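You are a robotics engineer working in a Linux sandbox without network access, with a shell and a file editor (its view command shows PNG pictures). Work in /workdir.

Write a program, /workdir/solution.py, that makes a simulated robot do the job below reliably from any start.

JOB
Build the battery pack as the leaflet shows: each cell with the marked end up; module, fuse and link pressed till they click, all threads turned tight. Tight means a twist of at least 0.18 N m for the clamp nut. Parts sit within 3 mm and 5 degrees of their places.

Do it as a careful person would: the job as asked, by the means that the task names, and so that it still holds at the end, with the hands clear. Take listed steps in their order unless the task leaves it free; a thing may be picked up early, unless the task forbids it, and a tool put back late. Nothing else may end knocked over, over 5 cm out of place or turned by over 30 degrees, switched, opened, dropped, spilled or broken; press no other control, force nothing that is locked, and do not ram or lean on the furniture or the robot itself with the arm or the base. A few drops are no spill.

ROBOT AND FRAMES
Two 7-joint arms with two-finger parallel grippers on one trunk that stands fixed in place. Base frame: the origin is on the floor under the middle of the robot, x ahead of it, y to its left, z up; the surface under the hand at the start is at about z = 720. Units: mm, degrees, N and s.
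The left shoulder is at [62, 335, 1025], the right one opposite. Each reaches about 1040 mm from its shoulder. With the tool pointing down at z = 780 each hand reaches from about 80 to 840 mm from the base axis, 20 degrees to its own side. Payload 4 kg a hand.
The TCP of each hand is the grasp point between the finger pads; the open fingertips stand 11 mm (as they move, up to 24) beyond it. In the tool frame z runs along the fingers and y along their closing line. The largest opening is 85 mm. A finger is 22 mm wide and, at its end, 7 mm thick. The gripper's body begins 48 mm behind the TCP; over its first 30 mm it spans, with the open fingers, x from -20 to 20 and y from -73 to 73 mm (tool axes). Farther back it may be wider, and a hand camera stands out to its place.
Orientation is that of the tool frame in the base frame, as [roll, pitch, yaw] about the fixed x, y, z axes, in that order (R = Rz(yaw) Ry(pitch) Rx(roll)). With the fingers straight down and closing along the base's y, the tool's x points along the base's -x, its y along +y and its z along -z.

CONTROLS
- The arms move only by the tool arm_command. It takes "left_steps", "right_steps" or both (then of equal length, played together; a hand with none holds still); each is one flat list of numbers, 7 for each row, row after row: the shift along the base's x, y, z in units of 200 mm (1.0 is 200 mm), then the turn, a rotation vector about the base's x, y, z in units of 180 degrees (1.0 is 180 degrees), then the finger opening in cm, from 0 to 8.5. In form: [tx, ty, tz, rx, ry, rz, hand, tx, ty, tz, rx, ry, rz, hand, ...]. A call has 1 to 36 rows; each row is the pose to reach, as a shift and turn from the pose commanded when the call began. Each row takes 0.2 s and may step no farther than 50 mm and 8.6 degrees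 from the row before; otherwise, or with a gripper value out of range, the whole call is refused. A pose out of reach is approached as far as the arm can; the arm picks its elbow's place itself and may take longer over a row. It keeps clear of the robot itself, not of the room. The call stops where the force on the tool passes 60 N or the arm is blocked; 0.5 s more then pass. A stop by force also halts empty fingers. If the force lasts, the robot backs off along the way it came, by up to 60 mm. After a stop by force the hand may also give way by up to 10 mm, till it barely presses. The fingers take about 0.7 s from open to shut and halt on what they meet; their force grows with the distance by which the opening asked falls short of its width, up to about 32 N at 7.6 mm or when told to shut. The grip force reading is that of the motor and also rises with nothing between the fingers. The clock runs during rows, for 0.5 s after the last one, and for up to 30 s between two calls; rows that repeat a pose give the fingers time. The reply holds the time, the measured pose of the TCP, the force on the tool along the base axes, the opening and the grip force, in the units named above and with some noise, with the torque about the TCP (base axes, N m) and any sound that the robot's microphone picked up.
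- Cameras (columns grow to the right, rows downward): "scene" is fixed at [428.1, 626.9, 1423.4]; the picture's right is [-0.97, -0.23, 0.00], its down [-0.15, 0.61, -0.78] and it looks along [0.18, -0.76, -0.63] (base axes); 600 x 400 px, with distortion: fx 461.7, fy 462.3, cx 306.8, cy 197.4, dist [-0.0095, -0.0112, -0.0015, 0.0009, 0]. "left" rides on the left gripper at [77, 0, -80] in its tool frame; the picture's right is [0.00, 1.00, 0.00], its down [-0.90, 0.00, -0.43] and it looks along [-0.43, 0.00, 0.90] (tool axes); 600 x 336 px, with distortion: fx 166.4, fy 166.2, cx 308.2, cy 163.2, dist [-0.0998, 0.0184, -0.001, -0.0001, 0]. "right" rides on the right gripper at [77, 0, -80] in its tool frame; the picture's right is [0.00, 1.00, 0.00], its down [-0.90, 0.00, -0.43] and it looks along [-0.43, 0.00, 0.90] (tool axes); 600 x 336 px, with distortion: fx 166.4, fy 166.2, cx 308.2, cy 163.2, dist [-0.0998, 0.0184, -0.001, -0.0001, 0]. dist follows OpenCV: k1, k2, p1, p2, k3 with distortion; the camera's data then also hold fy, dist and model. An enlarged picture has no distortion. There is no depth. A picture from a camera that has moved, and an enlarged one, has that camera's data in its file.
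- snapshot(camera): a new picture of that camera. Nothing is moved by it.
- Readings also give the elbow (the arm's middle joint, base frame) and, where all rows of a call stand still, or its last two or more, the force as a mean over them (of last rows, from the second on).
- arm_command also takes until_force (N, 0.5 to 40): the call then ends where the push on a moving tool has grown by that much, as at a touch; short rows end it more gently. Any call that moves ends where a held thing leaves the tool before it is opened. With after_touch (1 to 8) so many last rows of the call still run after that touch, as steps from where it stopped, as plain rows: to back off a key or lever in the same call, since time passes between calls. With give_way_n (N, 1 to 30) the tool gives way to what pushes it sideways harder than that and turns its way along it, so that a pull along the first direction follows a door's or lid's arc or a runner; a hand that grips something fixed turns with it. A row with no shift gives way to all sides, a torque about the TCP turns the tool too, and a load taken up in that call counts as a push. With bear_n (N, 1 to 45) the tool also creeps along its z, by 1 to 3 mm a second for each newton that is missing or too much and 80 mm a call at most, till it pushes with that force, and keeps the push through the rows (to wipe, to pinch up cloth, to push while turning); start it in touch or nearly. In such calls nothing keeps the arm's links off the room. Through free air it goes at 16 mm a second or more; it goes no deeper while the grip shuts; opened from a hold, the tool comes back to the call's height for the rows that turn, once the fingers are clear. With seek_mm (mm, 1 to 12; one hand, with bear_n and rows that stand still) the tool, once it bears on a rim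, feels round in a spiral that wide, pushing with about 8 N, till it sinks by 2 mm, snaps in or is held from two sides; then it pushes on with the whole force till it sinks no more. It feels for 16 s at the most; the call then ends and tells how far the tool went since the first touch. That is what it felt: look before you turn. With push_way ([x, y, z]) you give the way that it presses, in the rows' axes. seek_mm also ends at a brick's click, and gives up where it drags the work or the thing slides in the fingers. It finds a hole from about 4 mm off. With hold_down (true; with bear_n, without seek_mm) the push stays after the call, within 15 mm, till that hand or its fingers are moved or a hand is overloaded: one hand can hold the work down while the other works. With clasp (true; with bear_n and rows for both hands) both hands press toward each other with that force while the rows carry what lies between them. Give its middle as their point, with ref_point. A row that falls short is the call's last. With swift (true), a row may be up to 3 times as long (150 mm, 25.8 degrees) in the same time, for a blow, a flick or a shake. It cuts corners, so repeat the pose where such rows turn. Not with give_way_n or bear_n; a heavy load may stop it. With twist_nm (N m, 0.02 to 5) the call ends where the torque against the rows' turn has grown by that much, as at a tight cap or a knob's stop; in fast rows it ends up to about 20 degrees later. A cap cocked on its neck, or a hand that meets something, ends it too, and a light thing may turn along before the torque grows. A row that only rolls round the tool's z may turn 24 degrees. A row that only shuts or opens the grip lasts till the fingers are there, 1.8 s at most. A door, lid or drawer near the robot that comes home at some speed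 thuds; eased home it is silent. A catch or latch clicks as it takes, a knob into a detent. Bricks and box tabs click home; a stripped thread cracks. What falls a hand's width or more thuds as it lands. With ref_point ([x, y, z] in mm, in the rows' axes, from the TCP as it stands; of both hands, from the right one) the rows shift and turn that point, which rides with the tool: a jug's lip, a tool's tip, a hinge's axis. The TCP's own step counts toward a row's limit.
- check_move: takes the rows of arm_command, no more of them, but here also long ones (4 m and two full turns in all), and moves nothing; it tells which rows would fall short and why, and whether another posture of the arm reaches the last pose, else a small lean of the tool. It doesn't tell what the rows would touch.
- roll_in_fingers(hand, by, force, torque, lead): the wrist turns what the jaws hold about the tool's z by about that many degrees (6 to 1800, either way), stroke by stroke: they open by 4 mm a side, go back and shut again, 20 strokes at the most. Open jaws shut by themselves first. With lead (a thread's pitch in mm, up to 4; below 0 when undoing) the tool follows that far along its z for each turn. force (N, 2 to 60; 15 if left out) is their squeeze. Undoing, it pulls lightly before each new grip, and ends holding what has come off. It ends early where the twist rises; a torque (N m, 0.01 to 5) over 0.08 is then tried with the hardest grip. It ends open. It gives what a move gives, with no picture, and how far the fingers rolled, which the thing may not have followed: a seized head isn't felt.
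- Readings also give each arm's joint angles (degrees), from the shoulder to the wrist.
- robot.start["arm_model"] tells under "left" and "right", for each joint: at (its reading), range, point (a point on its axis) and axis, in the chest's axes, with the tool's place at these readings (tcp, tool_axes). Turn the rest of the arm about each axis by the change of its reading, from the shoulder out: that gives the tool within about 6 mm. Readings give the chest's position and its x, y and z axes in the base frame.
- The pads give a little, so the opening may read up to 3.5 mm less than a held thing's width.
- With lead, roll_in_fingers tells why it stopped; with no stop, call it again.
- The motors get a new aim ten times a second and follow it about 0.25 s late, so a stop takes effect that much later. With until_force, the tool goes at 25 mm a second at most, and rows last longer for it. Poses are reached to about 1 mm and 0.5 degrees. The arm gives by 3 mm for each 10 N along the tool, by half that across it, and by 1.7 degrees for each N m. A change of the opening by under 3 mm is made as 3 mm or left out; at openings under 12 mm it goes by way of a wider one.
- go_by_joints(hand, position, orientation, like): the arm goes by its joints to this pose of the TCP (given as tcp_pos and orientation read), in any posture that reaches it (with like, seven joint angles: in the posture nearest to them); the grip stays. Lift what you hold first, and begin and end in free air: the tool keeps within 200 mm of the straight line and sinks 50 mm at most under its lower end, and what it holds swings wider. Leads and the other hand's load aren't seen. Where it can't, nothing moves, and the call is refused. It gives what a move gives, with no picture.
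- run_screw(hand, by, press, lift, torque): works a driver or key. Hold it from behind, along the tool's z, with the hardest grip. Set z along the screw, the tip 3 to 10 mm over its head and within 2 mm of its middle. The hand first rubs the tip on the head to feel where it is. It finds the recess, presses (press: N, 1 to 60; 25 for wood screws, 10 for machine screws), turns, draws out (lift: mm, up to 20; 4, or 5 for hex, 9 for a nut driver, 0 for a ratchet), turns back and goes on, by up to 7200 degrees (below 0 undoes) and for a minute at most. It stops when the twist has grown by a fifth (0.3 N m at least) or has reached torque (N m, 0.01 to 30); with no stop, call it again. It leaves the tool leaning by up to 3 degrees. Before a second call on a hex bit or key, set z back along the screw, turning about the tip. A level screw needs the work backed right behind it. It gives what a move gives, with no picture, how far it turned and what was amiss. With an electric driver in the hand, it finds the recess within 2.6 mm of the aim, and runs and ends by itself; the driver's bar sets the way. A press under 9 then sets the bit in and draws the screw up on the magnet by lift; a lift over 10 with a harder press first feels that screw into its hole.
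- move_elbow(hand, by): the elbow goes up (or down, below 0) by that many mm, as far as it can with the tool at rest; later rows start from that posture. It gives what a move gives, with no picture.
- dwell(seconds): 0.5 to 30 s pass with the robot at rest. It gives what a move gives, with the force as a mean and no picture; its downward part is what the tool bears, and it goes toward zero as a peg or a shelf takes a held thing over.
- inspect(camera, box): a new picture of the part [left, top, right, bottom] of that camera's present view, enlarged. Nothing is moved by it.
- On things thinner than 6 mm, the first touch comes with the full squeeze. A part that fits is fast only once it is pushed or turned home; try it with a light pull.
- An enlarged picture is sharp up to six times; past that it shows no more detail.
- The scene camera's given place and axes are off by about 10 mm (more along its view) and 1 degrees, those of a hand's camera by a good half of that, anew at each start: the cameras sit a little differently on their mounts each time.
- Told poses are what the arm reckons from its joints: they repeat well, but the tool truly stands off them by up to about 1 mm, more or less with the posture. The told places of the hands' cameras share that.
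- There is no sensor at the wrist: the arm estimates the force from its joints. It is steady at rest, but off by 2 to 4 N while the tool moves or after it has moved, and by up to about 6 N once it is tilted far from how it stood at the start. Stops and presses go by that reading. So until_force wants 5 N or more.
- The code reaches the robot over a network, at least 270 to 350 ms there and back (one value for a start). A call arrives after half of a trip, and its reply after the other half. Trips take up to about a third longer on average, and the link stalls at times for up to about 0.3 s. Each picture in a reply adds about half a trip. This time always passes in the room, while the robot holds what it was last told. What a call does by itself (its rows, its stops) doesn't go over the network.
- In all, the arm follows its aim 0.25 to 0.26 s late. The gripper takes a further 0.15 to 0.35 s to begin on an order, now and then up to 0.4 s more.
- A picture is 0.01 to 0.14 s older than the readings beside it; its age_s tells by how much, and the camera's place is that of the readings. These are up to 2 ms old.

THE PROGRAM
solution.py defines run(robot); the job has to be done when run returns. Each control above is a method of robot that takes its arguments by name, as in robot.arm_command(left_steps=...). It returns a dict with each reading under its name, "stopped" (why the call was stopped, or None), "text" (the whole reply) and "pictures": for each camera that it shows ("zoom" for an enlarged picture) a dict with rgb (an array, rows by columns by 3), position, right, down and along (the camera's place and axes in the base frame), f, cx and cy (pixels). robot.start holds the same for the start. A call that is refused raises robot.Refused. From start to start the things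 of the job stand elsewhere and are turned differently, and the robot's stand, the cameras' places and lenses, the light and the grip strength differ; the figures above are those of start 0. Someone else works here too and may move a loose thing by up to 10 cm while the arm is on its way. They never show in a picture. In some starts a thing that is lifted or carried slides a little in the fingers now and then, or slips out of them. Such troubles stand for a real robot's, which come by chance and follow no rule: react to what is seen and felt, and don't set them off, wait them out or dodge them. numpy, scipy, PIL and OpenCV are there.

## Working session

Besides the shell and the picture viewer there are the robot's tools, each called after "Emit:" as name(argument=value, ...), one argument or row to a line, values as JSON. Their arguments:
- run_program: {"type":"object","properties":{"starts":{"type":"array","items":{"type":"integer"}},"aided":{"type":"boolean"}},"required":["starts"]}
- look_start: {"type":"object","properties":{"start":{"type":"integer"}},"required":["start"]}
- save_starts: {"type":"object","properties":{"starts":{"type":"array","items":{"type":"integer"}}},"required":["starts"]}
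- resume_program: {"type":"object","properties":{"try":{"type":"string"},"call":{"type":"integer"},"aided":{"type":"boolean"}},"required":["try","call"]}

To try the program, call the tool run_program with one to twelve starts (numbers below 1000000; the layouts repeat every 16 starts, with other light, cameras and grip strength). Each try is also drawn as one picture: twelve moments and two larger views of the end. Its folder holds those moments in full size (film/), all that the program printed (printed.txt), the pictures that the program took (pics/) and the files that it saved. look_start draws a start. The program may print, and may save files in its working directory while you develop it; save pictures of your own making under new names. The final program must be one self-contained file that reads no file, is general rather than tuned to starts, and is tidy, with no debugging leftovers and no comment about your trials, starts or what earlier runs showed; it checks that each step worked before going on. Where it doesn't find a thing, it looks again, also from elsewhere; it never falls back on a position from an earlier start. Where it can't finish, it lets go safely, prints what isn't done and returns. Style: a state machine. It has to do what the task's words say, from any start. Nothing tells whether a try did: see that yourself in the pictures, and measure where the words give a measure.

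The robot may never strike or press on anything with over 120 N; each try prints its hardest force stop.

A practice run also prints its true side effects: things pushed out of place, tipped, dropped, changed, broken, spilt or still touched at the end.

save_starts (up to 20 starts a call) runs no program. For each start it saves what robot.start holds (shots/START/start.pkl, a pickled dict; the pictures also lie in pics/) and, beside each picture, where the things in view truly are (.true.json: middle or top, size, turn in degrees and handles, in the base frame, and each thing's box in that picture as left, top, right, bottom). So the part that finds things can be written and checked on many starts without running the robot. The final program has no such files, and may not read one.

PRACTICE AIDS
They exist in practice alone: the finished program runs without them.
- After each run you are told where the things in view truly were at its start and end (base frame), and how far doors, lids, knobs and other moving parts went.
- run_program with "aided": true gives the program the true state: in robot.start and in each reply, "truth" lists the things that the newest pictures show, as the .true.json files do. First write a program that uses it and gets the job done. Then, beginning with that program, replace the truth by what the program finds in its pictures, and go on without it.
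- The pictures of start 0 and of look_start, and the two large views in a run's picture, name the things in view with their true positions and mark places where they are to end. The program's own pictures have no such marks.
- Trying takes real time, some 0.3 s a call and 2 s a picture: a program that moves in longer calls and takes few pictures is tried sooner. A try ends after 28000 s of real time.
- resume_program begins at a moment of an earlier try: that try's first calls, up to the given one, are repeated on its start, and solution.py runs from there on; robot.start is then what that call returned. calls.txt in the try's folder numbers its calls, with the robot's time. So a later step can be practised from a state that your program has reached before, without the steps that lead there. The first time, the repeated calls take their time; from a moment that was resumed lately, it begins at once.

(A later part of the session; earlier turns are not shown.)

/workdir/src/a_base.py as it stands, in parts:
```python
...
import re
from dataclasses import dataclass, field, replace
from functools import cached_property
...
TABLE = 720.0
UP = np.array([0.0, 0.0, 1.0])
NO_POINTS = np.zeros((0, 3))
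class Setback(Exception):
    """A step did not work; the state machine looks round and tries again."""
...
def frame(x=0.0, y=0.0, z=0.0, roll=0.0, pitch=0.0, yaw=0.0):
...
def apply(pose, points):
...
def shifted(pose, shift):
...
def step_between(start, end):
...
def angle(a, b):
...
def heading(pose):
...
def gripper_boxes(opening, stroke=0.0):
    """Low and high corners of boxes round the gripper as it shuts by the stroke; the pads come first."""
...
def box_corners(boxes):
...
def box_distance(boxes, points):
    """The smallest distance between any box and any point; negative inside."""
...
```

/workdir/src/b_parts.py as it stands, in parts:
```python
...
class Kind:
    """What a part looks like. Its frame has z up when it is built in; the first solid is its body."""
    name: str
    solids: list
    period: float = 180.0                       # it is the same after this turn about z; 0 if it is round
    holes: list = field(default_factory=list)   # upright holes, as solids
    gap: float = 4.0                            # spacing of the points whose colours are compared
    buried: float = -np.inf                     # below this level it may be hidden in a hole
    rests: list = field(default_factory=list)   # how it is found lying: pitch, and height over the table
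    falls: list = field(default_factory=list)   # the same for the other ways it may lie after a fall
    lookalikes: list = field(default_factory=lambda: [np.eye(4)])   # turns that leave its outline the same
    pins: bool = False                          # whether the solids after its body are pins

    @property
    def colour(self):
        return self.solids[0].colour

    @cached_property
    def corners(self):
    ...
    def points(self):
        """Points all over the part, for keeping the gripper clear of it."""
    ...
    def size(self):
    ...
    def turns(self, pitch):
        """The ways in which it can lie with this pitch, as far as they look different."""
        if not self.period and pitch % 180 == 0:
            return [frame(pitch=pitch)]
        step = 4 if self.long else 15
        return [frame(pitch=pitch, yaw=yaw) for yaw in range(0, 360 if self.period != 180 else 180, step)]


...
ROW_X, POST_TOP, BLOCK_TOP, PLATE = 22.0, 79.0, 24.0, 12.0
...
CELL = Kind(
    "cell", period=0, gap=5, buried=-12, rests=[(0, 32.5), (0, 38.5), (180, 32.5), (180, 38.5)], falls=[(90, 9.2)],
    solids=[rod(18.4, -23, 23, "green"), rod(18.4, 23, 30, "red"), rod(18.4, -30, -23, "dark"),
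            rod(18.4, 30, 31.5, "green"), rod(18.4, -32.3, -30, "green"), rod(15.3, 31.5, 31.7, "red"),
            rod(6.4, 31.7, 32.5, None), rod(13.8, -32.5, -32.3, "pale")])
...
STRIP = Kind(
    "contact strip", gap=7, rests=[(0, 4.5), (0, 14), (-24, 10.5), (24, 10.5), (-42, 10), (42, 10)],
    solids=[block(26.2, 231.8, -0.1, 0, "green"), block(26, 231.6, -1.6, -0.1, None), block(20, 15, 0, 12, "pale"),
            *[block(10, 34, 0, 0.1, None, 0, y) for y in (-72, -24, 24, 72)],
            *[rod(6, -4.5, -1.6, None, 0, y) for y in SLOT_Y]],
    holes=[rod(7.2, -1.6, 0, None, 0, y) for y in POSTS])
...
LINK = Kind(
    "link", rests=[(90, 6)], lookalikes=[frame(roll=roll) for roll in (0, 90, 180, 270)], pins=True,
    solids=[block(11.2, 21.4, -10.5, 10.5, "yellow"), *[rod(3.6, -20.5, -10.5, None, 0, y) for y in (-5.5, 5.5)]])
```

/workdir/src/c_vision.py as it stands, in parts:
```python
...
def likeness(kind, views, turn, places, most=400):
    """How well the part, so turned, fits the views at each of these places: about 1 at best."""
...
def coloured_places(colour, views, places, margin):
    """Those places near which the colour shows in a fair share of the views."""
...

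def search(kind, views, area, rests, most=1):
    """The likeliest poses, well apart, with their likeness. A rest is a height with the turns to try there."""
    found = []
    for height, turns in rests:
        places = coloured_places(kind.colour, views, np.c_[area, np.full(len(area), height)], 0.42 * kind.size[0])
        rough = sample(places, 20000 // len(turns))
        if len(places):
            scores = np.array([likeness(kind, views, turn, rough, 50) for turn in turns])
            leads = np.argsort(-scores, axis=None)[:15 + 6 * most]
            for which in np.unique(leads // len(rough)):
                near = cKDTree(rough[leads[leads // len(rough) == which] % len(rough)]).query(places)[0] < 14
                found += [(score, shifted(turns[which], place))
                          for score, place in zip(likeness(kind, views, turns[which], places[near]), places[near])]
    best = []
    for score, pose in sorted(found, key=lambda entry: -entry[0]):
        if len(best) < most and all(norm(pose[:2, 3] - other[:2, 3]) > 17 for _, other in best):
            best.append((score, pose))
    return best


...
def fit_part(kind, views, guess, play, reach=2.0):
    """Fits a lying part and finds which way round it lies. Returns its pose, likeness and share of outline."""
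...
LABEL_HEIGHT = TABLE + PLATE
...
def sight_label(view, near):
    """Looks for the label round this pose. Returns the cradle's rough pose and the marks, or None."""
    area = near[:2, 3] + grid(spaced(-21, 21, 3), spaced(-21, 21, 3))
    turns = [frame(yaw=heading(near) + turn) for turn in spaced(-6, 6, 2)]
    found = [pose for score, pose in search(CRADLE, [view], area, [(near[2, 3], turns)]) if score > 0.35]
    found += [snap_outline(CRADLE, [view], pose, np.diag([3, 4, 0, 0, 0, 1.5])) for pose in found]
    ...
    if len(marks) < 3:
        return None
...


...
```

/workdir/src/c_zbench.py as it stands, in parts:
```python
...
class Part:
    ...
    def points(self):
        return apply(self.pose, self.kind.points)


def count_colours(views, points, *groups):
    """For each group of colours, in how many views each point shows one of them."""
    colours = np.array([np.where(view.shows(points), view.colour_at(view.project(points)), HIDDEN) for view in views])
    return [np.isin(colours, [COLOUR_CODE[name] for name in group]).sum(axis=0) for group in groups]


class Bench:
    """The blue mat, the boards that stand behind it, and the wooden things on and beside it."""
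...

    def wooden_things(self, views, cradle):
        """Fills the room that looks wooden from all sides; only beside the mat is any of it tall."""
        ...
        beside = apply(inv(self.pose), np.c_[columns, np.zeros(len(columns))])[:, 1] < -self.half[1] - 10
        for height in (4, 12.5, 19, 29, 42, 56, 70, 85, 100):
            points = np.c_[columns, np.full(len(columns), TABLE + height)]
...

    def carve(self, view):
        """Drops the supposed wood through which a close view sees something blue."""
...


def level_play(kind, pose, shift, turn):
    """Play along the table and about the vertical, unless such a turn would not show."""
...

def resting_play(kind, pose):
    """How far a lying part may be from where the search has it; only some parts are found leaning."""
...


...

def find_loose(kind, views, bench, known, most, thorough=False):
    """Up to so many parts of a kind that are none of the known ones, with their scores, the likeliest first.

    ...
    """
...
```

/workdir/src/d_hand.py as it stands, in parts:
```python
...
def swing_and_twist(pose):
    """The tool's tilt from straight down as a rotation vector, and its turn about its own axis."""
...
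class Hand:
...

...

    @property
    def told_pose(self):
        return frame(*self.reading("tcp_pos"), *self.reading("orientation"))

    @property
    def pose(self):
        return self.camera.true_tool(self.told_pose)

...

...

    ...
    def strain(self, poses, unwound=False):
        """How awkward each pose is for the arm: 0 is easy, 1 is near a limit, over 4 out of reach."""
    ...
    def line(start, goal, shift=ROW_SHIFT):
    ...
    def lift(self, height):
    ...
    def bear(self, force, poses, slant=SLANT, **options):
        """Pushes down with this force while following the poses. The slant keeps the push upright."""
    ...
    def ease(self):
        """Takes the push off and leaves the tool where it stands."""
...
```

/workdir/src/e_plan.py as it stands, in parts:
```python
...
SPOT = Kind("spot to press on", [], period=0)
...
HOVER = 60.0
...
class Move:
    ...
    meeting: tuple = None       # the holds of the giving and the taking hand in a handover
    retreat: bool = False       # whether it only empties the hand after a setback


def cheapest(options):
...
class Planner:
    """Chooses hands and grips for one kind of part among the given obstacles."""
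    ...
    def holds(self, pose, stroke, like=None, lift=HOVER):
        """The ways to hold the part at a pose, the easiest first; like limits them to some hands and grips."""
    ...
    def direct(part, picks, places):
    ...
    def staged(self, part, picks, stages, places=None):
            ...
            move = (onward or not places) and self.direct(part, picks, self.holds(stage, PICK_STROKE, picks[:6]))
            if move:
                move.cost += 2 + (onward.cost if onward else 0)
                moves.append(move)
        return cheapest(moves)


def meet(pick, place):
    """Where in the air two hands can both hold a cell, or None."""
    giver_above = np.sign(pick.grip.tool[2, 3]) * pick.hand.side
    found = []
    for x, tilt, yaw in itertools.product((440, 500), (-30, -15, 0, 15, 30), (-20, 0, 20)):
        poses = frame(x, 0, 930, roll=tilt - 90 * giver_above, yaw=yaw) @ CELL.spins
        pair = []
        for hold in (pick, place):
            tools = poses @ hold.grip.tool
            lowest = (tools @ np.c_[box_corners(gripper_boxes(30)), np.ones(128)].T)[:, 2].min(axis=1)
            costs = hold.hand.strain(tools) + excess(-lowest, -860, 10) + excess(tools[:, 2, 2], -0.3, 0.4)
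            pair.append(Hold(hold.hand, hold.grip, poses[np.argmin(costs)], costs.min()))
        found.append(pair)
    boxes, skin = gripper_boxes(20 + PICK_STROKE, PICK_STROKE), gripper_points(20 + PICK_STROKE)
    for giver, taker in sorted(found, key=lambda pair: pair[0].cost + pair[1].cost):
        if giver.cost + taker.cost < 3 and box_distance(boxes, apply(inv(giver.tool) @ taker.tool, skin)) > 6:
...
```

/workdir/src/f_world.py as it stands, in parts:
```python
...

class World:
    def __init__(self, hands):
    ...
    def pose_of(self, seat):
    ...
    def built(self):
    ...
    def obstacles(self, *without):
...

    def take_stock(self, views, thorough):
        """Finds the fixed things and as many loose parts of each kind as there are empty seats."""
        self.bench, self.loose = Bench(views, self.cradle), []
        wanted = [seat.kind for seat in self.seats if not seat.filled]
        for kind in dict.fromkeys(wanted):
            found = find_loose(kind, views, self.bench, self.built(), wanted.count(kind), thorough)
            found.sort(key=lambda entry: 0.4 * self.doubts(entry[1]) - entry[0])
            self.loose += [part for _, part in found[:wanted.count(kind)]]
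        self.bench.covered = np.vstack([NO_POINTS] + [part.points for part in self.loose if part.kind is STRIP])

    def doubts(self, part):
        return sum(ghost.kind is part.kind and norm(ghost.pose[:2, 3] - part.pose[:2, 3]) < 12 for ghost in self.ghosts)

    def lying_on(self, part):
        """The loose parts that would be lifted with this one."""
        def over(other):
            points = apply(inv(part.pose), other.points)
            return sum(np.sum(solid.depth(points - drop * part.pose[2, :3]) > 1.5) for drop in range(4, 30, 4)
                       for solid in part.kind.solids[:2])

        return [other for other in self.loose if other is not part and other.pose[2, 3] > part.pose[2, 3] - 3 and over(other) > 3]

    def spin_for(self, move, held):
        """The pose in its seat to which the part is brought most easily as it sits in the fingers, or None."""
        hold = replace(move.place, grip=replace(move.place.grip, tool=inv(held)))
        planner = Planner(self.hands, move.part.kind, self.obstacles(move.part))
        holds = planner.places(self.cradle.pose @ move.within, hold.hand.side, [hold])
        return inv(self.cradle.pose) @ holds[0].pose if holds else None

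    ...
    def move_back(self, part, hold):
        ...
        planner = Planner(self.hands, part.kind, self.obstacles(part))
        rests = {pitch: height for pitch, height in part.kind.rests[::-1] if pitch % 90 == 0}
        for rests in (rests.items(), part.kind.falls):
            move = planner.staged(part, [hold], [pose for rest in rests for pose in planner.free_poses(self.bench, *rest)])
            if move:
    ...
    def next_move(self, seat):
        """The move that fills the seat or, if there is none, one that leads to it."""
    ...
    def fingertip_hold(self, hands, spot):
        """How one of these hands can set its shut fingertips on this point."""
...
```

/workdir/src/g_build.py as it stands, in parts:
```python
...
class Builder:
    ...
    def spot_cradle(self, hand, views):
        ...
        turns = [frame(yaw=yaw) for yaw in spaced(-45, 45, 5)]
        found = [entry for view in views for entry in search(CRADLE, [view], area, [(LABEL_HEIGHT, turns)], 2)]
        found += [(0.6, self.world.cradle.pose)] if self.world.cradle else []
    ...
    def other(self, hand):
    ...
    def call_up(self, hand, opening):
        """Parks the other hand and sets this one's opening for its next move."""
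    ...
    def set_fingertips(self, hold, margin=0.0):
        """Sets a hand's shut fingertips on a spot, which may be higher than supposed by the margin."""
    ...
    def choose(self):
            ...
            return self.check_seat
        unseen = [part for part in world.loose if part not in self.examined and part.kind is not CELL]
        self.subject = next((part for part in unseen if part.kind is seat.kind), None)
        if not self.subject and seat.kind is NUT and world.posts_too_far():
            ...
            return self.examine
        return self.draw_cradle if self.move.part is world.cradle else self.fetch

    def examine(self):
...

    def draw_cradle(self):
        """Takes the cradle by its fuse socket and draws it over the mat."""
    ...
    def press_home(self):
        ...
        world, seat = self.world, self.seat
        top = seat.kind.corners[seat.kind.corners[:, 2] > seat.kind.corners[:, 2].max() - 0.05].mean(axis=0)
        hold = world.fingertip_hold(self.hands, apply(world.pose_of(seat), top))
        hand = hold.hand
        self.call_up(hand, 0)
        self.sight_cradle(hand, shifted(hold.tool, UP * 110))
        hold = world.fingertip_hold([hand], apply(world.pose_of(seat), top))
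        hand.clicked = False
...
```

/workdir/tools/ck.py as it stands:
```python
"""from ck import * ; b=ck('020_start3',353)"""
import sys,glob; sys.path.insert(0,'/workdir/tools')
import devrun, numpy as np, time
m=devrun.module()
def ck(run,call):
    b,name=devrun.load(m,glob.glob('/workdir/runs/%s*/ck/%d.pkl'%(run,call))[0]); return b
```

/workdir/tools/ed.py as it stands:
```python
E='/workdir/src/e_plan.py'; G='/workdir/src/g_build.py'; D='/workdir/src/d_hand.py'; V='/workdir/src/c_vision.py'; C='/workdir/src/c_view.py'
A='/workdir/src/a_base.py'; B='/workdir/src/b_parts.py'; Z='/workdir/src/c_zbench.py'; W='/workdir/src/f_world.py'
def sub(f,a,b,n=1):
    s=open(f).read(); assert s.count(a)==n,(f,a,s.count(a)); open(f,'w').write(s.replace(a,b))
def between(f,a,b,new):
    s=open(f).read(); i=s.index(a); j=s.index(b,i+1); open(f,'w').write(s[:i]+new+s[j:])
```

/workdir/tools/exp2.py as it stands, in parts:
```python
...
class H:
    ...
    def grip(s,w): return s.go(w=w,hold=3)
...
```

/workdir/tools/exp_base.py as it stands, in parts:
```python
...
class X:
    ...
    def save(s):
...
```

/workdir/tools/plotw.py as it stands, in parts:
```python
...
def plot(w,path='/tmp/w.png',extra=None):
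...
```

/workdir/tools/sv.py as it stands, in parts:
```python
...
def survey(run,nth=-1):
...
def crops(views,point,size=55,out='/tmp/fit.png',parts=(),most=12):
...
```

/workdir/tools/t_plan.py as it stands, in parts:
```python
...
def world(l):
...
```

View /tmp/fit.png

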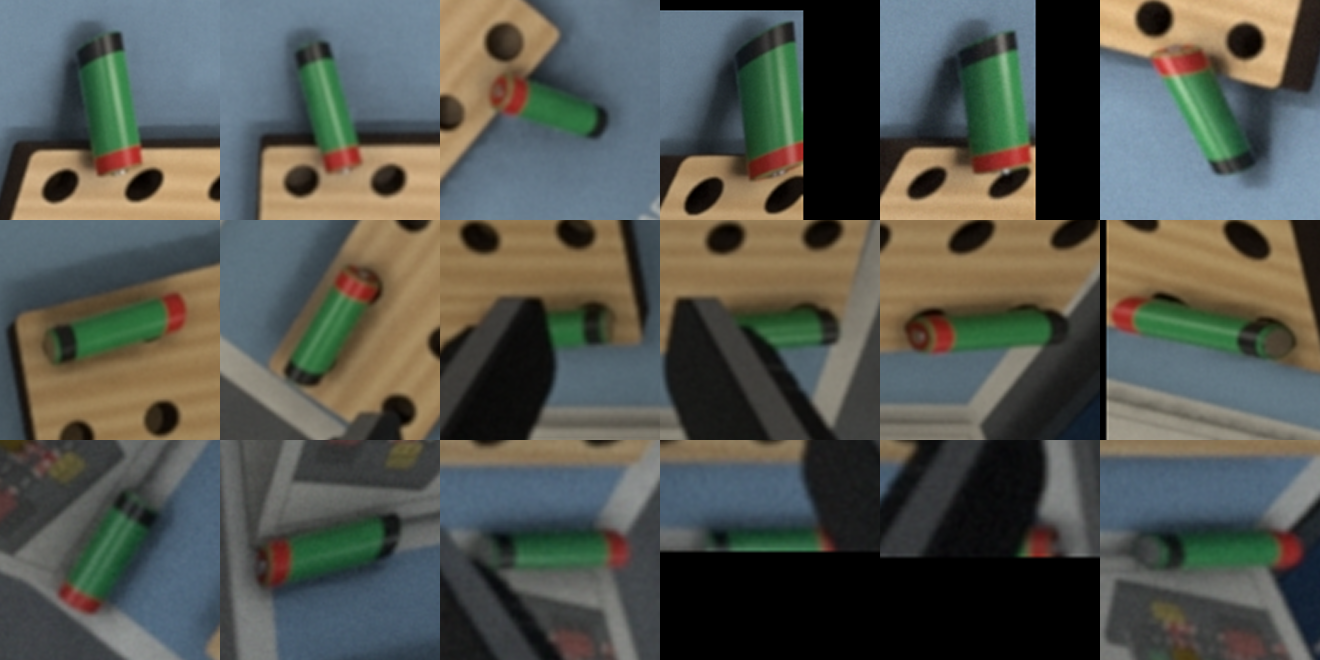

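```bash
cd /workdir; PYTHONPATH=tools python3 - <<'P'
from ed import *
sub(B,"    falls: list = field(default_factory=list)   # the same for the other ways it may lie after a fall\n","")
sub(B,", falls=[(90, 9.2)],",",")
sub(B,"rests=[(0, 32.5), (0, 38.5), (180, 32.5), (180, 38.5)]","rests=[(0, 32.5), (0, 38.5), (180, 32.5), (180, 38.5)]")
sub(B,'''        return [frame(pitch=pitch, yaw=yaw) for yaw in range(0, 360 if self.period != 180 else 180, step)]
''','''        return [frame(pitch=pitch, yaw=yaw) for yaw in range(0, 180 if self.long else 360, step)]

    def clearance(self, pose):
        """How far its lowest point lies under its origin."""
        return -(self.corners @ pose[2, :3]).min()

    @cached_property
    def falls(self):
        """How it may lie after a fall, on the table or on other things: heights, and the turns to try at each."""
        pitches = np.arange(-180, 180, 30) if self.long or self.period == 360 else np.arange(0, 181, 18)
        lowest = {pitch: self.clearance(frame(pitch=pitch)) for pitch in pitches}
        return [(height, [turn for pitch in pitches if -4 < height - lowest[pitch] < 32 for turn in self.turns(pitch)])
                for height in np.arange(min(lowest.values()), 46, 6.5)]
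''')
between(Z,"def resting_play(","def find_loose",'''def rest_near(kind, pose):
    """The pose set exactly into one of the part's usual rests, or None if it does not lie nearly so."""
    for pitch, height in kind.rests:
        yaw = heading(pose @ frame(yaw=90)) - 90
        rest = frame(*pose[:2, 3], TABLE + height, pitch=pitch, yaw=yaw)
        tilt = angle(pose[:3, 2], rest[:3, 2]) if not kind.period else norm(step_between(pose, rest)[3:])
        if abs(pose[2, 3] - rest[2, 3]) < 3 and tilt < (5 if pitch % 90 else 10):
            return rest
    return None


def resting_play(kind, pose):
    """How far a lying part may be from where the search has it; only some parts are found leaning."""
    if rest_near(kind, pose) is None:
        return [6, 6, 4, 10, 10, 10]
    return [6, 6, 3, 8, 8, 8] if any(pitch % 90 for pitch, _ in kind.rests) else level_play(kind, pose, 6, 8)


def settled(kind, pose):
    rest = None if kind.long else rest_near(kind, pose)
    return pose if rest is None else rest


''')
s=open(Z).read(); i=s.index("def find_loose"); open(Z,'w').write(s[:i]+'''def find_loose(kind, views, area, rests, known, most):
    """The likeliest parts of a kind that lie in one of these rests and are none of the known ones, with scores."""
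    taken, found = cKDTree(np.vstack([part.points for part in known])), []
    for _, guess in search(kind, views, area, rests, most, taken):
        pose, score, share = fit_part(kind, views, guess, resting_play(kind, guess), reach=12 if kind.long else 5)
        oddness = abs(pose[2, 2] ** 2 - np.cos(np.radians(kind.rests[0][0])) ** 2)
        if score > 0.28 and share > 0.1 and np.mean(taken.query(apply(pose, kind.points))[0] < 2) < 0.3:
            found.append((score + share - 0.2 * oddness, Part(kind, pose)))
    return found
''')
sub(V,'''def search(kind, views, area, rests, most=1):
    """The likeliest poses, well apart, with their likeness. A rest is a height with the turns to try there."""
    found = []
    for height, turns in rests:
        places = coloured_places(kind.colour, views, np.c_[area, np.full(len(area), height)], 0.42 * kind.size[0])
''','''def search(kind, views, area, rests, most=1, taken=None):
    """The likeliest poses, well apart and off the taken points, with their likeness.

    A rest is a height over the table with the turns to try there.
    """
    found = []
    for height, turns in rests:
        places = np.c_[area, np.full(len(area), TABLE + height)]
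        places = places[taken.query(places, distance_upper_bound=11)[0] > 0.4 * kind.size[0]] if taken else places
        places = coloured_places(kind.colour, views, places, 0.42 * kind.size[0])
''')
sub(V,"area, [(near[2, 3], turns)])","area, [(near[2, 3] - TABLE, turns)])")
sub(G,"area, [(LABEL_HEIGHT, turns)], 2)","area, [(PLATE, turns)], 2)")
between(W,"    def take_stock(","    def doubts(",'''    def take_stock(self, views, thorough):
        """Finds the fixed things and as many loose parts of each kind as there are empty seats.

        A thorough search also covers the table round the mat and all the ways in which a fallen part may lie.
        """
        self.bench, self.loose, found = Bench(views, self.cradle), [], {}
        wanted = Counter(seat.kind for seat in self.seats if not seat.filled)
        for kind, count in wanted.items():
            rests = [(height, kind.turns(pitch)) for pitch, height in kind.rests]
            area = self.bench.search_area(kind, thorough)
            found[kind] = self.ranked(find_loose(kind, views, area, rests, self.built(), count + 4))
        sure = [part for kind in wanted for score, part in found[kind][:wanted[kind]] if score > SURE]
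        for kind, count in wanted.items():
            if thorough and sum(part.kind is kind for part in sure) < count:
                area = self.bench.search_area(kind, thorough)
                found[kind] = self.ranked(found[kind] + find_loose(kind, views, area, kind.falls, self.built() + sure, 6))
            self.loose += [part for _, part in found[kind][:count]]
        self.bench.covered = np.vstack([NO_POINTS] + [part.points for part in self.loose if part.kind is STRIP])

    def ranked(self, found):
        """Scores and parts that lie well apart, the likeliest first; a part is less likely where a ghost was."""
        kept = []
        for score, part in sorted(((score - 0.4 * self.doubts(part), part) for score, part in found), key=lambda pair: -pair[0]):
            if all(norm(part.pose[:3, 3] - other.pose[:3, 3]) > 17 for _, other in kept):
                kept.append((score, part))
        return kept

''')
sub(W,"class World:","SURE = 1.1      # a part found with this score is no ghost\n\n\nclass World:")
sub(A,"from dataclasses import","from collections import Counter\nfrom dataclasses import")
sub(Z,'''    def wooden_things(''','''    def search_area(self, kind, wide):
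        """Where to look for a kind of part; the next mat to the right is as green as cells and strip."""
        beside = 110 * wide
        right = 0 if kind.colour == "green" else 130 + beside
        return self.area(5 if kind.long else 3, 15 + 25 * wide, (-25 if kind.long else 5) + 30 * wide, 15 + beside, right)

    def wooden_things(''')
P
cat > /tmp/a.py <<'P'
from sv import *
R=[]
fl=m.find_loose
def f(kind,views,area,rests,known,most):
    t=time.time(); r=fl(kind,views,area,rests,known,most); print('  ',kind.name,len(rests),'%.1fs'%(time.time()-t),[('%.2f'%s,p.pose[:3,3].round().astype(int).tolist(),round(m.angle(p.pose[:3,2],m.UP))) for s,p in r]); return r
m.find_loose=f
for run,pt in (('042_start452',(623,193,743)),('042_start455',(713,297,753)),('041_start437',(803,237,729))):
    b,V=survey(run); print(run); b.world.take_stock(V,True)
    R.append(crops(V,np.array(pt,float),most=6,parts=[p for p in b.world.loose if p.kind is m.CELL]))
Image.fromarray(np.vstack(R)).save('/tmp/fit.png')
P
tools/py /tmp/a.py
```

```text
042_start452
   cell 4 4.4s []
   clamp 1 2.2s [('1.44', [638, -5, 733], 0), ('1.31', [638, 6, 732], 0), ('1.44', [638, -5, 733], 0), ('1.12', [637, 31, 733], 0), ('1.17', [638, -41, 732], 0)]
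   contact strip 6 9.3s [('1.15', [579, -7, 735], 1), ('0.82', [572, -24, 735], 1), ('0.75', [589, 19, 736], 1), ('0.65', [557, -63, 735], 1)]
   nut 1 1.2s [('1.42', [608, -233, 730], 0), ('1.58', [592, -296, 730], 0), ('1.42', [608, -233, 730], 0), ('1.42', [608, -233, 730], 0), ('1.58', [592, -296, 730], 0), ('1.57', [592, -296, 730], 0)]
   guard module 3 3.0s [('1.21', [735, -428, 728], 1), ('0.41', [741, -440, 719], 36), ('1.06', [736, -427, 726], 8)]
   fuse 1 1.5s [('1.40', [555, -202, 725], 90), ('0.60', [561, -210, 725], 90), ('1.29', [556, -202, 724], 90)]
   link 1 1.0s [('1.63', [706, -427, 726], 90), ('1.68', [706, -427, 726], 90)]
   cell 6 13.4s [('0.95', [622, 191, 744], 62)]
042_start455
   cell 4 4.5s []
   clamp 1 2.4s [('1.69', [659, -33, 733], 0), ('1.68', [659, -33, 733], 0), ('1.69', [659, -33, 733], 0), ('1.28', [659, 3, 733], 0), ('1.34', [659, -69, 733], 0)]
   contact strip 6 9.4s [('1.30', [570, 31, 736], 15), ('0.94', [564, 50, 737], 16), ('1.30', [570, 31, 736], 15)]
   nut 1 1.2s [('1.68', [645, -352, 730], 0), ('1.56', [623, -259, 730], 0), ('1.68', [645, -352, 730], 0), ('1.68', [645, -352, 730], 0), ('1.56', [623, -259, 730], 0), ('1.68', [645, -352, 730], 0)]
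   guard module 3 3.8s [('1.43', [621, -198, 729], 3), ('0.59', [633, -197, 728], 3), ('0.62', [620, -201, 728], 12), ('1.09', [621, -196, 728], 12)]
   fuse 1 1.7s [('1.39', [549, -223, 725], 90), ('1.39', [549, -223, 725], 90)]
   link 1 1.0s [('1.31', [600, -123, 726], 90)]
   cell 6 13.6s [('0.75', [713, 295, 753], 90), ('0.39', [710, 306, 756], 135)]
041_start437
   cell 4 4.7s []
   clamp 1 2.3s [('1.38', [635, -99, 733], 0), ('1.38', [635, -99, 733], 0), ('1.23', [635, -112, 733], 0), ('1.16', [635, -136, 733], 0), ('1.01', [635, -63, 733], 0)]
   contact strip 6 9.5s [('1.26', [594, -104, 735], 1), ('1.26', [594, -104, 735], 1), ('0.90', [591, -120, 735], 2)]
   nut 1 1.2s [('1.58', [511, -99, 730], 0), ('1.46', [667, -374, 729], 0), ('1.59', [511, -99, 730], 0), ('1.58', [511, -99, 730], 0), ('1.58', [511, -99, 730], 0), ('1.46', [667, -374, 729], 0)]
   guard module 3 3.2s [('1.22', [539, -392, 728], 7), ('0.61', [525, -378, 731], 37), ('0.59', [526, -378, 730], 37)]
   fuse 1 1.4s [('1.28', [601, -314, 724], 90), ('1.24', [602, -314, 724], 90), ('0.60', [605, -320, 724], 90)]
   link 1 1.2s [('1.20', [637, -259, 726], 90), ('1.19', [638, -259, 726], 90), ('1.23', [637, -257, 726], 90)]
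   cell 6 13.0s [('0.75', [802, 239, 729], 90), ('0.38', [803, 230, 728], 89)]
```

```bash
cd /workdir; PYTHONPATH=tools python3 - <<'P'
from ed import *
sub(B,"range(0, 180 if self.long else 360, step)","range(0, 180 if self.period == 180 else 360, step)")
sub(W,"kind.falls, self.built() + sure, 6))","kind.falls, self.built() + sure, count + 3))")
P
cat > /tmp/a.py <<'P'
from sv import *
from multiprocessing import Pool
def one(run):
    out=[]
    rk=m.World.ranked
    def f(self,found):
        r=rk(self,found); out.append((r[0][1].kind.name[:6],' '.join('%.2f'%s for s,p in r)) if r else ''); return r
    m.World.ranked=f
    b,V=survey(run,0); old=list(b.world.loose); b.world.take_stock(V,False); m.World.ranked=rk
    return run[-3:],out,max(min(np.linalg.norm(p.pose[:3,3]-q.pose[:3,3]) for q in old if q.kind is p.kind) for p in b.world.loose).round(1)
for r in Pool(2).map(one,[d.split('/')[-1] for d in sorted(glob.glob('/workdir/runs/042*'))]): print(r[0],r[2],' | '.join(' '.join(x) for x in r[1]))
P
OMP_NUM_THREADS=1 tools/py /tmp/a.py
```

```text
449 0.1 cell 1.07 0.98 0.96 0.94 0.90 0.89 0.88 0.85 | clamp 1.52 1.18 1.17 | contac 1.37 0.94 0.92 0.39 | nut 1.39 1.39 | guard  1.21 | fuse 1.25 | link 1.18
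450 0.7 cell 1.05 1.02 0.98 0.97 0.93 0.86 0.83 0.80 | clamp 1.69 1.33 1.28 | contac 1.36 | nut 1.66 1.65 | guard  1.21 | fuse 1.42 | link 1.21
451 0.3 cell 1.00 0.95 0.95 0.92 0.91 0.90 0.85 0.85 | clamp 1.55 1.23 1.21 | contac 1.27 | nut 1.39 1.38 | guard  1.39 | fuse 1.14 | link 1.33
452 0.1 cell 1.00 0.97 0.96 0.95 0.94 0.91 0.86 0.73 | clamp 1.46 1.22 1.16 | contac 1.14 0.71 0.37 | nut 1.33 1.30 | guard  1.04 | fuse 1.29 | link 1.52
453 0.0 cell 1.03 1.00 0.94 0.92 0.91 0.91 0.90 0.89 | clamp 1.56 1.28 1.21 | contac 1.39 0.81 | nut 1.66 1.57 | guard  1.28 | fuse 1.43 | link 1.31
455 0.0 cell 0.99 0.98 0.96 0.93 0.92 0.91 0.83 0.75 | clamp 1.66 1.34 1.27 | contac 1.28 | nut 1.58 1.45 | guard  1.41 | fuse 1.23 | link 1.29
457 0.0 cell 1.10 1.09 1.08 0.98 0.93 0.93 0.86 0.76 | clamp 1.61 1.27 1.23 | contac 1.34 0.88 0.66 | nut 1.60 1.45 | guard  1.26 0.65 | fuse 1.26 | link 1.08
459 0.6 cell 1.08 1.07 0.94 0.93 0.92 0.91 0.90 0.88 | clamp 1.66 1.37 1.13 1.03 | contac 1.34 0.78 | nut 1.61 1.47 | guard  1.49 0.72 | fuse 1.33 | link 1.15
460 0.1 cell 1.08 1.07 1.03 1.01 1.00 0.98 0.96 0.86 | clamp 1.63 1.29 1.22 | contac 1.42 0.80 | nut 1.42 1.34 | guard  1.27 | fuse 1.31 | 
461 0.0 cell 1.17 1.14 1.06 0.96 0.91 0.87 0.75 0.63 | clamp 1.68 1.32 1.29 | contac 1.36 0.82 0.71 | nut 1.74 1.70 | guard  1.41 | fuse 1.64 | link 1.35
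462 0.7 cell 0.97 0.93 0.90 0.87 0.77 0.76 0.76 0.74 | clamp 1.14 0.86 0.77 | contac 0.88 | nut 1.39 1.10 | guard  1.17 | fuse 1.11 | link 1.07
463 0.3 cell 1.16 1.10 1.10 1.09 1.08 0.99 0.87 0.83 | clamp 1.58 1.29 1.29 | contac 1.04 0.66 | nut 1.66 1.60 | guard  1.28 | fuse 1.67 | link 1.26
```

```bash
cd /workdir; sed -i 's/^SURE = 1.1 /SURE = 0.85/' src/f_world.py; cat > /tmp/a.py <<'P'
from sv import *
R=[]
for n in (0,1):
    b,V=survey('042_start460',n); print([(p.kind.name,p.pose[:3,3].round()) for p in b.world.loose if p.kind is m.LINK], b.world.bench.pose[:2,3], b.world.bench.half)
    R.append(crops(V,np.array((717,-401,726),float),size=80,most=6,parts=[p for p in b.world.loose if p.kind is m.LINK]))
    w=b.world.bench.wood; print(len(w[np.linalg.norm(w[:,:2]-(717,-401),axis=1)<40]), np.unique(w[np.linalg.norm(w[:,:2]-(717,-401),axis=1)<40][:,2],return_counts=True))
Image.fromarray(np.vstack(R)).save('/tmp/fit.png')
P
tools/py /tmp/a.py; grep -n "link\|SURVEY" runs/042_start460/log.txt | grep -v "truth\|tq" | cut -c1-160 | head
```

```text
[('link', array([ 719., -398.,  726.]))] [658. -52.] [140. 358.]
513 (array([724. , 732.5, 739. , 749. ]), array([228, 153, 104,  28]))
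[('link', array([ 719., -398.,  726.]))] [658. -50.] [140. 360.]
447 (array([724. , 732.5, 739. , 749. ]), array([174, 135,  96,  42]))
4:SURVEY #2 t5
369:  fit 385_p17 confirm link step [ 0.58  0.12 -0.01 -0.   -0.    0.65] [0.96 0.98] err [-0.94 -0.48 -0.39] tilt 90.0/90
586:PRINT Setback in choose: no way was found to hold the link
599:SURVEY #601 t1583
628:  fit 674_p24 confirm link step [ 0.4   0.06 -0.02 -0.   -0.   -0.28] [0.95 0.98] err [-1.05 -0.61 -0.34] tilt 90.0/90
630:PRINT Setback in choose: no way was found to hold the link
643:SURVEY #683 t1702
672:  fit 756_p25 confirm link step [ 0.35  0.21 -0.02  0.   -0.   -1.03] [0.96 0.97] err [-1.07 -0.63 -0.11] tilt 90.0/90
674:PRINT Setback in choose: no way was found to hold the link
686:SURVEY #764 t1817
```

View /tmp/fit.png

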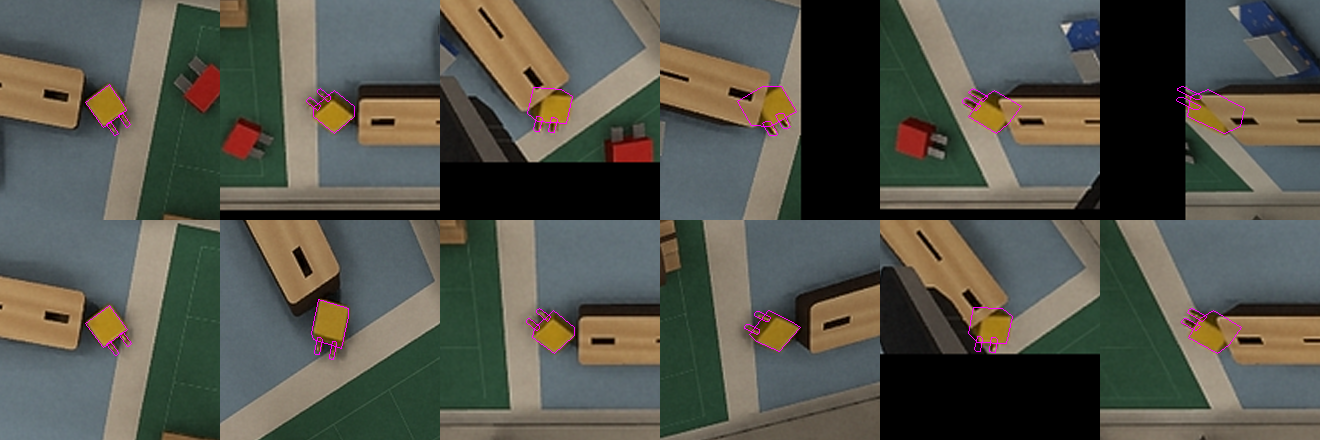

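```bash
cd /workdir; cat > /tmp/a.py <<'P'
from sv import *
import matplotlib; matplotlib.use('Agg'); import matplotlib.pyplot as P
b=ck('042_start460',592); w=b.world; p=[p for p in w.loose if p.kind is m.LINK][0]
O=w.obstacles(p); O=O[np.linalg.norm(O[:,:2]-p.pose[:2,3],axis=1)<70]
P.figure(figsize=(7,7)); P.scatter(O[:,1],O[:,0],c=O[:,2],s=14); P.colorbar(); P.plot(p.points[:,1],p.points[:,0],'r.',ms=3)
for g in m.GRIPS[m.LINK]:
    t=p.pose@g.tool; bx=m.gripper_boxes(g.width+9,9); print(g.lean,round(m.heading(t)),'%.1f'%m.box_distance(bx,m.apply(m.inv(t),O)),'%.1f'%b.hands[1].strain([t])[0],end=' | ')
t=p.pose@m.GRIPS[m.LINK][0].tool
for box in m.gripper_boxes(31,9)[:4]:
    c=m.apply(t,m.box_corners(box[None]))[[0,2,6,4,0]]; P.plot(c[:,1],c[:,0],'k')
P.axis('equal'); P.gca().invert_xaxis(); P.savefig('/tmp/fit.png',dpi=80)
b,V=survey('042_start460',0); k=m.LINK; print(len(V))
rests=[(h,k.turns(pi)) for pi,h in k.rests]
for s,g in m.search(k,V,b.world.bench.search_area(k,False),rests,5): print(s,g[:3,3],m.fit_part(k,V,g,m.resting_play(k,g),5)[1:],m.resting_play(k,g))
print([ (v.pose[:3,3].round(), v.camera is b.hands[0].camera) for v in V])
P
tools/py /tmp/a.py 2>&1 | tail -12
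```

```text
Traceback (most recent call last):
  File "/tmp/a.py", line 2, in <module>
    import matplotlib; matplotlib.use('Agg'); import matplotlib.pyplot as P
    ^^^^^^^^^^^^^^^^^
ModuleNotFoundError: No module named 'matplotlib'
```

```bash
cd /workdir; cat >> tools/sv.py <<'P'
def top(centre,half,clouds,polys=(),px=440):
    """top view (x up, y left): clouds=[(points,colour or None for height)], polys=[points]"""
    import cv2
    im=np.full((px,px,3),255,np.uint8); k=px/2/half
    f=lambda p:np.c_[px/2-k*(p[:,1]-centre[1]),px/2-k*(p[:,0]-centre[0])].astype(np.int32)
    for pts,col in clouds:
        pts=pts[np.abs(pts[:,:2]-centre[:2]).max(1)<half]; pts=pts[np.argsort(pts[:,2])]
        for q,z in zip(f(pts),pts[:,2]): cv2.circle(im,tuple(map(int,q)),2,col or tuple(map(int,cv2.applyColorMap(np.uint8([[np.clip((z-720)*5,0,255)]]),cv2.COLORMAP_JET)[0,0,::-1])),-1)
    for p in polys: cv2.polylines(im,[cv2.convexHull(f(p))],True,(0,0,0),1)
    return im
P
cat > /tmp/a.py <<'P'
from sv import *
b=ck('042_start460',592); w=b.world; p=[p for p in w.loose if p.kind is m.LINK][0]
O=w.obstacles(p); O=O[np.linalg.norm(O[:,:2]-p.pose[:2,3],axis=1)<70]
for g in m.GRIPS[m.LINK]:
    t=p.pose@g.tool; bx=m.gripper_boxes(g.width+9,9); print(g.lean,round(m.heading(t)),'%.1f'%m.box_distance(bx,m.apply(m.inv(t),O)),'%.1f'%b.hands[1].strain([t])[0],end=' | ')
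t=p.pose@m.GRIPS[m.LINK][0].tool
Image.fromarray(top(p.pose[:3,3],50,[(O,None),(p.points,(255,0,255))],[m.apply(t,m.box_corners(x[None])) for x in m.gripper_boxes(31,9)[:4]])).save('/tmp/fit.png')
b,V=survey('042_start460',0); k=m.LINK; print(len(V))
rests=[(h,k.turns(pi)) for pi,h in k.rests]
for s,g in m.search(k,V,b.world.bench.search_area(k,False),rests,5): print(s,g[:3,3],m.fit_part(k,V,g,m.resting_play(k,g),5)[1:],m.resting_play(k,g))
P
tools/py /tmp/a.py 2>&1 | tail -12
```

```text
0 -134 -6.0 0.2 | -20 -134 -6.0 25.1 | 20 -134 -6.0 0.0 | -35 -134 -6.0 541.9 | 35 -134 -6.0 0.0 | -45 -134 -6.0 1228.8 | 45 -134 -6.0 0.0 | -55 -134 -6.0 2118.8 | 55 -134 -6.0 0.0 | -62 -134 -6.0 2811.5 | 62 -134 -6.0 0.0 | 0 46 -6.0 0.2 | -20 46 -6.0 0.0 | 20 46 -6.0 25.1 | -35 46 -6.0 0.0 | 35 46 -6.0 541.9 | -45 46 -6.0 0.0 | 45 46 -6.0 1228.8 | -55 46 -6.0 0.0 | 55 46 -6.0 2118.8 | -62 46 -6.0 0.3 | 62 46 -6.0 2811.5 | 20
0.6543285397652432 [ 704. -141.  726.] (np.float64(0.6192530642691361), np.float64(0.160347551342812)) [6, 6, 0.1, 0.05, 0.05, 8]
0.20823785593776678 [ 701. -123.  726.] (np.float64(0.6008488039031209), np.float64(0.13842482100238662)) [6, 6, 0.1, 0.05, 0.05, 8]
0.17619773474955785 [ 713. -156.  726.] (np.float64(0.6247909868500113), np.float64(0.16468725257323832)) [6, 6, 0.1, 0.05, 0.05, 8]
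0.042966995888238046 [ 695. -156.  726.] (np.float64(0.6219313270947276), np.float64(0.16853932584269662)) [6, 6, 0.1, 0.05, 0.05, 8]
```

View /tmp/fit.png

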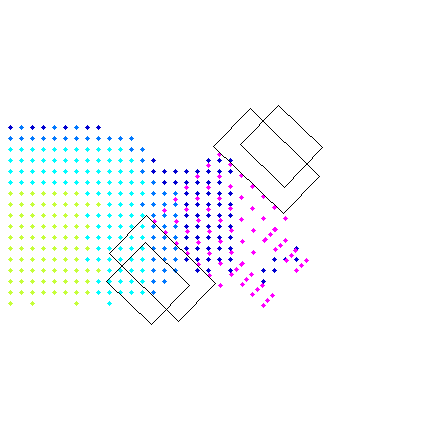

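```bash
cd /workdir; PYTHONPATH=tools python3 - <<'P'
from ed import *
between(V,"def search(kind","        rough = sample",'''def search(kind, views, area, rests, most=1, floors=0.0):
    """The likeliest poses, well apart, with their likeness.

    A rest is a height over the table with the turns to try there. The floors tell how high each place is filled.
    """
    found = []
    for height, turns in rests:
        places = np.c_[area, np.full(len(area), TABLE + height)][np.full(len(area), height) > floors]
        places = coloured_places(kind.colour, views, places, 0.42 * kind.size[0])
''')
s=open(Z).read(); i=s.index("def find_loose"); open(Z,'w').write(s[:i]+'''def skyline(parts, area, radius=6.0):
    """How high over the table the parts reach near each place of the area."""
    points, heights = np.vstack([part.points for part in parts]), np.zeros(len(area))
    for level in range(4, 80, 4):
        distances = cKDTree(points[points[:, 2] > TABLE + level, :2]).query(area, distance_upper_bound=radius)[0]
        heights[distances < radius] = level + 4
    return heights


def find_loose(kind, views, area, rests, known, most):
    """The likeliest parts of a kind that lie in one of these rests and clear of the known ones, with scores."""
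    found = []
    for _, guess in search(kind, views, area, rests, most, skyline(known, area)):
        pose, score, share = fit_part(kind, views, guess, resting_play(kind, guess), reach=12 if kind.long else 5)
        oddness = abs(pose[2, 2] ** 2 - np.cos(np.radians(kind.rests[0][0])) ** 2)
        if score > 0.28 and share > 0.1 and pose[2, 3] > TABLE + skyline(known, pose[None, :2, 3], 3)[0] - 2:
            found.append((score + share - 0.2 * oddness, Part(kind, pose)))
    return found
''')
sub(W,'''        self.bench.covered = np.vstack([NO_POINTS] + [part.points for part in self.loose if part.kind is STRIP])
''','''        self.bench.make_room(self.loose)
''')
sub(Z,'''    def carve(self''','''    def make_room(self, parts):
        """The shaded sides of a link look wooden, and a strip hides what it lies on."""
        for part in parts:
            if part.kind is LINK:
                self.wood = self.wood[cKDTree(part.points).query(self.wood)[0] > 4.5]
            if part.kind is STRIP:
                self.covered = part.points

    def carve(self''')
sub(E,"    retreat: bool = False ","    dragged: bool = False       # whether shut fingertips draw the part over the mat\n    retreat: bool = False ")
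sub(W,'''                if move:
                    return move
        raise Setback(f"no way was found to hold the {parts[0].kind.name}")
''','''                if move:
                    return move
        move = cheapest(self.drag_move(part) for part in parts)
        if not move:
            raise Setback(f"no way was found to hold the {parts[0].kind.name}")
        return move

    def drag_move(self, part):
        """A move that draws a part, under the shut fingertips, toward more room and easier reach; or None."""
        obstacles, top = self.obstacles(part), part.top
        tree = cKDTree(obstacles[obstacles[:, 2] > part.points[:, 2].min() + 2, :2])

        def merit(shift):
            first, last = (tree.query((part.points + share * shift)[:, :2])[0].min() for share in (0.3, 1))
            return 3 * min(first, 4) + min(last, 30) - 0.3 * norm((top + shift)[:2] - self.bench.pose[:2, 3] + (40, 0))

        shift = max((frame(yaw=yaw)[:3, 0] * 35 for yaw in range(0, 360, 15)), key=merit)
        planner = Planner(self.hands, SPOT, obstacles[obstacles[:, 2] > top[2] - 2])
        move = planner.direct(part, planner.holds(frame(*top), 0), planner.holds(frame(*top + shift), 0))
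        return move and replace(move, dragged=True)
''')
sub(Z,'''        return apply(self.pose, self.kind.points)
''','''        return apply(self.pose, self.kind.points)

    @property
    def top(self):
        """The middle of its highest part."""
        corners = apply(self.pose, self.kind.corners)
        highest = corners[corners[:, 2] > corners[:, 2].max() - 1]
        return (highest.min(axis=0) + highest.max(axis=0)) / 2 + UP * np.ptp(highest[:, 2]) / 2
''')
sub(G,'''        top = seat.kind.corners[seat.kind.corners[:, 2] > seat.kind.corners[:, 2].max() - 0.05].mean(axis=0)
        hold = world.fingertip_hold(self.hands, apply(world.pose_of(seat), top))
''','''        hold = world.fingertip_hold(self.hands, Part(seat.kind, world.pose_of(seat)).top)
''')
sub(G,"world.fingertip_hold([hand], apply(world.pose_of(seat), top))","world.fingertip_hold([hand], Part(seat.kind, world.pose_of(seat)).top)")
sub(G,"        return self.draw_cradle if self.move.part is world.cradle else self.fetch\n","        return self.draw_cradle if self.move.part is world.cradle else self.drag if self.move.dragged else self.fetch\n")
sub(G,'''    def draw_cradle(self):''','''    def drag(self):
        """Draws a part that cannot be gripped where it lies to where it can."""
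        move, hand = self.move, self.move.pick.hand
        shift = (move.place.pose - move.pick.pose)[:3, 3]
        self.call_up(hand, 0)
        self.set_fingertips(move.pick)
        hand.bear(7, [hand.aim] * 4 + hand.line(hand.aim, shifted(hand.aim, shift), 3))
        hand.ease()
        hand.lift(HOVER)
        return self.unfold

    def draw_cradle(self):''')
sub(G,"unseen = [part for part in world.loose if part not in self.examined and part.kind is not CELL]",
"unseen = [part for part in world.loose if part not in self.examined and not part.plain_to_see]")
sub(Z,'''    @property
    def top(self):''','''    @property
    def plain_to_see(self):
        """Whether the wide views place it well enough, as they do a standing cell."""
        return self.kind is CELL and rest_near(CELL, self.pose) is not None

    @property
    def top(self):''')
sub(G,"self.subject = next((part for part in unseen if part.kind is seat.kind), None)","self.subject = next((part for part in unseen if part.kind is seat.kind), None)")
sub(E,"itertools.product((440, 500), (-30","itertools.product((540, 580), (-30")
sub(W,'''        rests = {pitch: height for pitch, height in part.kind.rests[::-1] if pitch % 90 == 0}
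        for rests in (rests.items(), part.kind.falls):
''','''        rests = {pitch: height for pitch, height in part.kind.rests[::-1] if pitch % 90 == 0}
        for rests in (rests.items(), [(90, 9.2)] * (part.kind is CELL)):
''')
P
cat > /tmp/a.py <<'P'
from sv import *
def desc(h): return '%s%+d/%d:%.1f+%.1f'%(h.hand.name[0],h.grip.lean,(m.swing_and_twist(h.tool)[1]+180)%360-180,h.cost,h.grip.cost)
for run,n in (('042_start452',-1),('042_start455',-1),('041_start437',-1),('042_start460',1)):
    b,V=survey(run,n); w=b.world; t=time.time(); w.take_stock(V,True); print(run,'%.0fs'%(time.time()-t),[(p.kind.name[:5],p.pose[:3,3].round().tolist()) for p in w.loose if p.kind in(m.CELL,m.LINK)])
    seat=next(s for s in w.seats if not s.done); t=time.time()
    try:
        mv=w.next_move(seat); print('  ',seat.name,mv.part.kind.name,mv.seat and 'seat',mv.meeting and [desc(h) for h in mv.meeting],mv.dragged,desc(mv.pick),desc(mv.place),mv.place.pose[:3,3],'%.1fs'%(time.time()-t))
    except m.Setback as e: print(e)
    p=[p for p in w.loose if p.kind is seat.kind][0]; print('   picks',[desc(h) for h in m.Planner(b.hands,p.kind,w.obstacles(p)).holds(p.pose,9)][:8], p.pose[:3,2])
P
tools/py /tmp/a.py 2>&1 | tail -22
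```

```text
042_start452 37s [('cell', [622.0, 191.0, 744.0]), ('link', [706.0, -427.0, 726.0])]
   cell 8 (minus up) cell seat ['l+25/-109:0.0+2.2', 'r-30/70:0.0+1.1'] False l+25/-170:0.8+2.2 r-30/-91:1.1+1.1 [762.4  -92.02 764.14] 1.0s
   picks ['l+25/-163:0.0+2.2', 'l-25/16:0.0+2.2', 'l+0/16:0.3+2.0', 'l+0/-163:0.3+2.0', 'r+0/-163:0.6+2.0', 'r+0/16:0.7+2.0', 'l+25/-170:0.8+2.2', 'l-25/-162:0.8+2.2'] [0.84 0.26 0.48]
042_start455 40s [('cell', [713.0, 295.0, 753.0]), ('link', [600.0, -123.0, 726.0])]
   cell 8 (minus up) cell None None True l-15/150:0.0+0.1 l-15/-165:0.0+0.1 [704.55 261.69 762.6 ] 1.2s
   picks [] [ 0.09 -1.    0.01]
041_start437 39s [('cell', [802.0, 239.0, 729.0]), ('link', [637.0, -257.0, 726.0])]
   cell 8 (minus up) cell None None True l+30/14:0.2+0.2 l+30/30:0.1+0.2 [776.85 214.01 738.44] 0.8s
   picks [] [-0.06  1.    0.01]
042_start460 2s [('link', [719.0, -398.0, 726.0])]
   link link None None True r-15/150:0.0+0.1 r-15/135:0.0+0.1 [ 709.98 -431.91  731.28] 0.2s
   picks [] [ 0.69  0.72 -0.  ]
```

```bash
cd /workdir; sed -i 's/for height in (4, 12.5, 19, 29, 42,/for height in (4, 12.5, 19, 24.5, 42,/' src/c_zbench.py; for r in 042_start452 042_start455 041_start437 042_start460; do echo $r $(grep -h "^RECOVER" runs/$r/log.txt | cut -d' ' -f2 | tr '\n' ' '); done; tools/opt.sh resume 042_start460 592; tools/build.sh
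```

```text
042_start452 #97 #195 #251 #307 #387 #468 #549 #630 #712 #793 #875
042_start455 #186 #272 #454 #536 #617 #698 #779 #860 #941
041_start437 #266 #342 #417 #492 #567 #642 #717
042_start460 #592 #674 #756 #837 #919 #1001 #1083
undefined set()
unused []
self attrs unknown {'__dict__'}
2142 lines; over 120: 19
```

Emit:
resume_program(
  try="042_start460",
  call=592,
  aided=true,
)

```text
start 460: the program ran to its end; ended at 1806 s after 138 calls; force stops 0; side effects: none; picture: runs/043_start460/film.png
truly, at the start (base frame, mm): pack cradle middle [726.0, -61.0, 765.0], turned -89.0 degrees; pack cell middle [552.0, 284.0, 752.0], turned 100.0 degrees; pack cell middle [593.0, 262.0, 752.0], turned -165.0 degrees; pack cell middle [596.0, 221.0, 752.0], turned 178.0 degrees; pack cell middle [715.0, 223.0, 758.0], turned -90.0 degrees; pack cell middle [620.0, 156.0, 752.0], turned 27.0 degrees; pack cell middle [715.0, 177.0, 758.0], turned -90.0 degrees; pack cell middle [591.0, 107.0, 752.0], turned 10.0 degrees; pack cell middle [773.0, 91.0, 752.0], turned -121.0 degrees; cell clamp middle [642.0, -78.0, 726.0], turned -92.0 degrees; contact strip middle [574.0, -57.0, 738.0], turned -100.0 degrees; clamp nut middle [595.0, -362.0, 727.0], turned 153.0 degrees; clamp nut middle [586.0, -298.0, 727.0], turned 37.0 degrees; guard module middle [669.0, -312.0, 729.0], turned 9.0 degrees; pack fuse middle [748.0, -462.0, 724.0], turned -29.0 degrees; arming link middle [717.0, -401.0, 726.0], turned 136.0 degrees
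truly, at the end (base frame, mm): pack cradle middle [670.0, -32.0, 765.0], turned -91.0 degrees; pack cell middle [690.0, 4.0, 764.0], turned -168.0 degrees; pack cell middle [690.0, -44.0, 764.0], turned -151.0 degrees; pack cell middle [689.0, -92.0, 764.0], turned -121.0 degrees; pack cell middle [690.0, 28.0, 764.0], turned -121.0 degrees; pack cell middle [690.0, -68.0, 764.0], turned -43.0 degrees; pack cell middle [690.0, -20.0, 764.0], turned -62.0 degrees; pack cell middle [691.0, 52.0, 764.0], turned 86.0 degrees; pack cell middle [689.0, -116.0, 764.0], turned -133.0 degrees; cell clamp middle [690.0, -32.0, 793.0], turned -91.0 degrees; contact strip middle [690.0, -32.0, 805.0], turned -91.0 degrees; clamp nut middle [691.0, 75.0, 810.0], turned -173.0 degrees; clamp nut middle [689.0, -139.0, 810.0], turned 152.0 degrees; guard module middle [643.0, 28.0, 742.0], turned -91.0 degrees; pack fuse middle [643.0, -44.0, 749.0], turned 89.0 degrees; arming link middle [642.0, -106.0, 750.0], turned 89.0 degrees
The battery pack is built.
```

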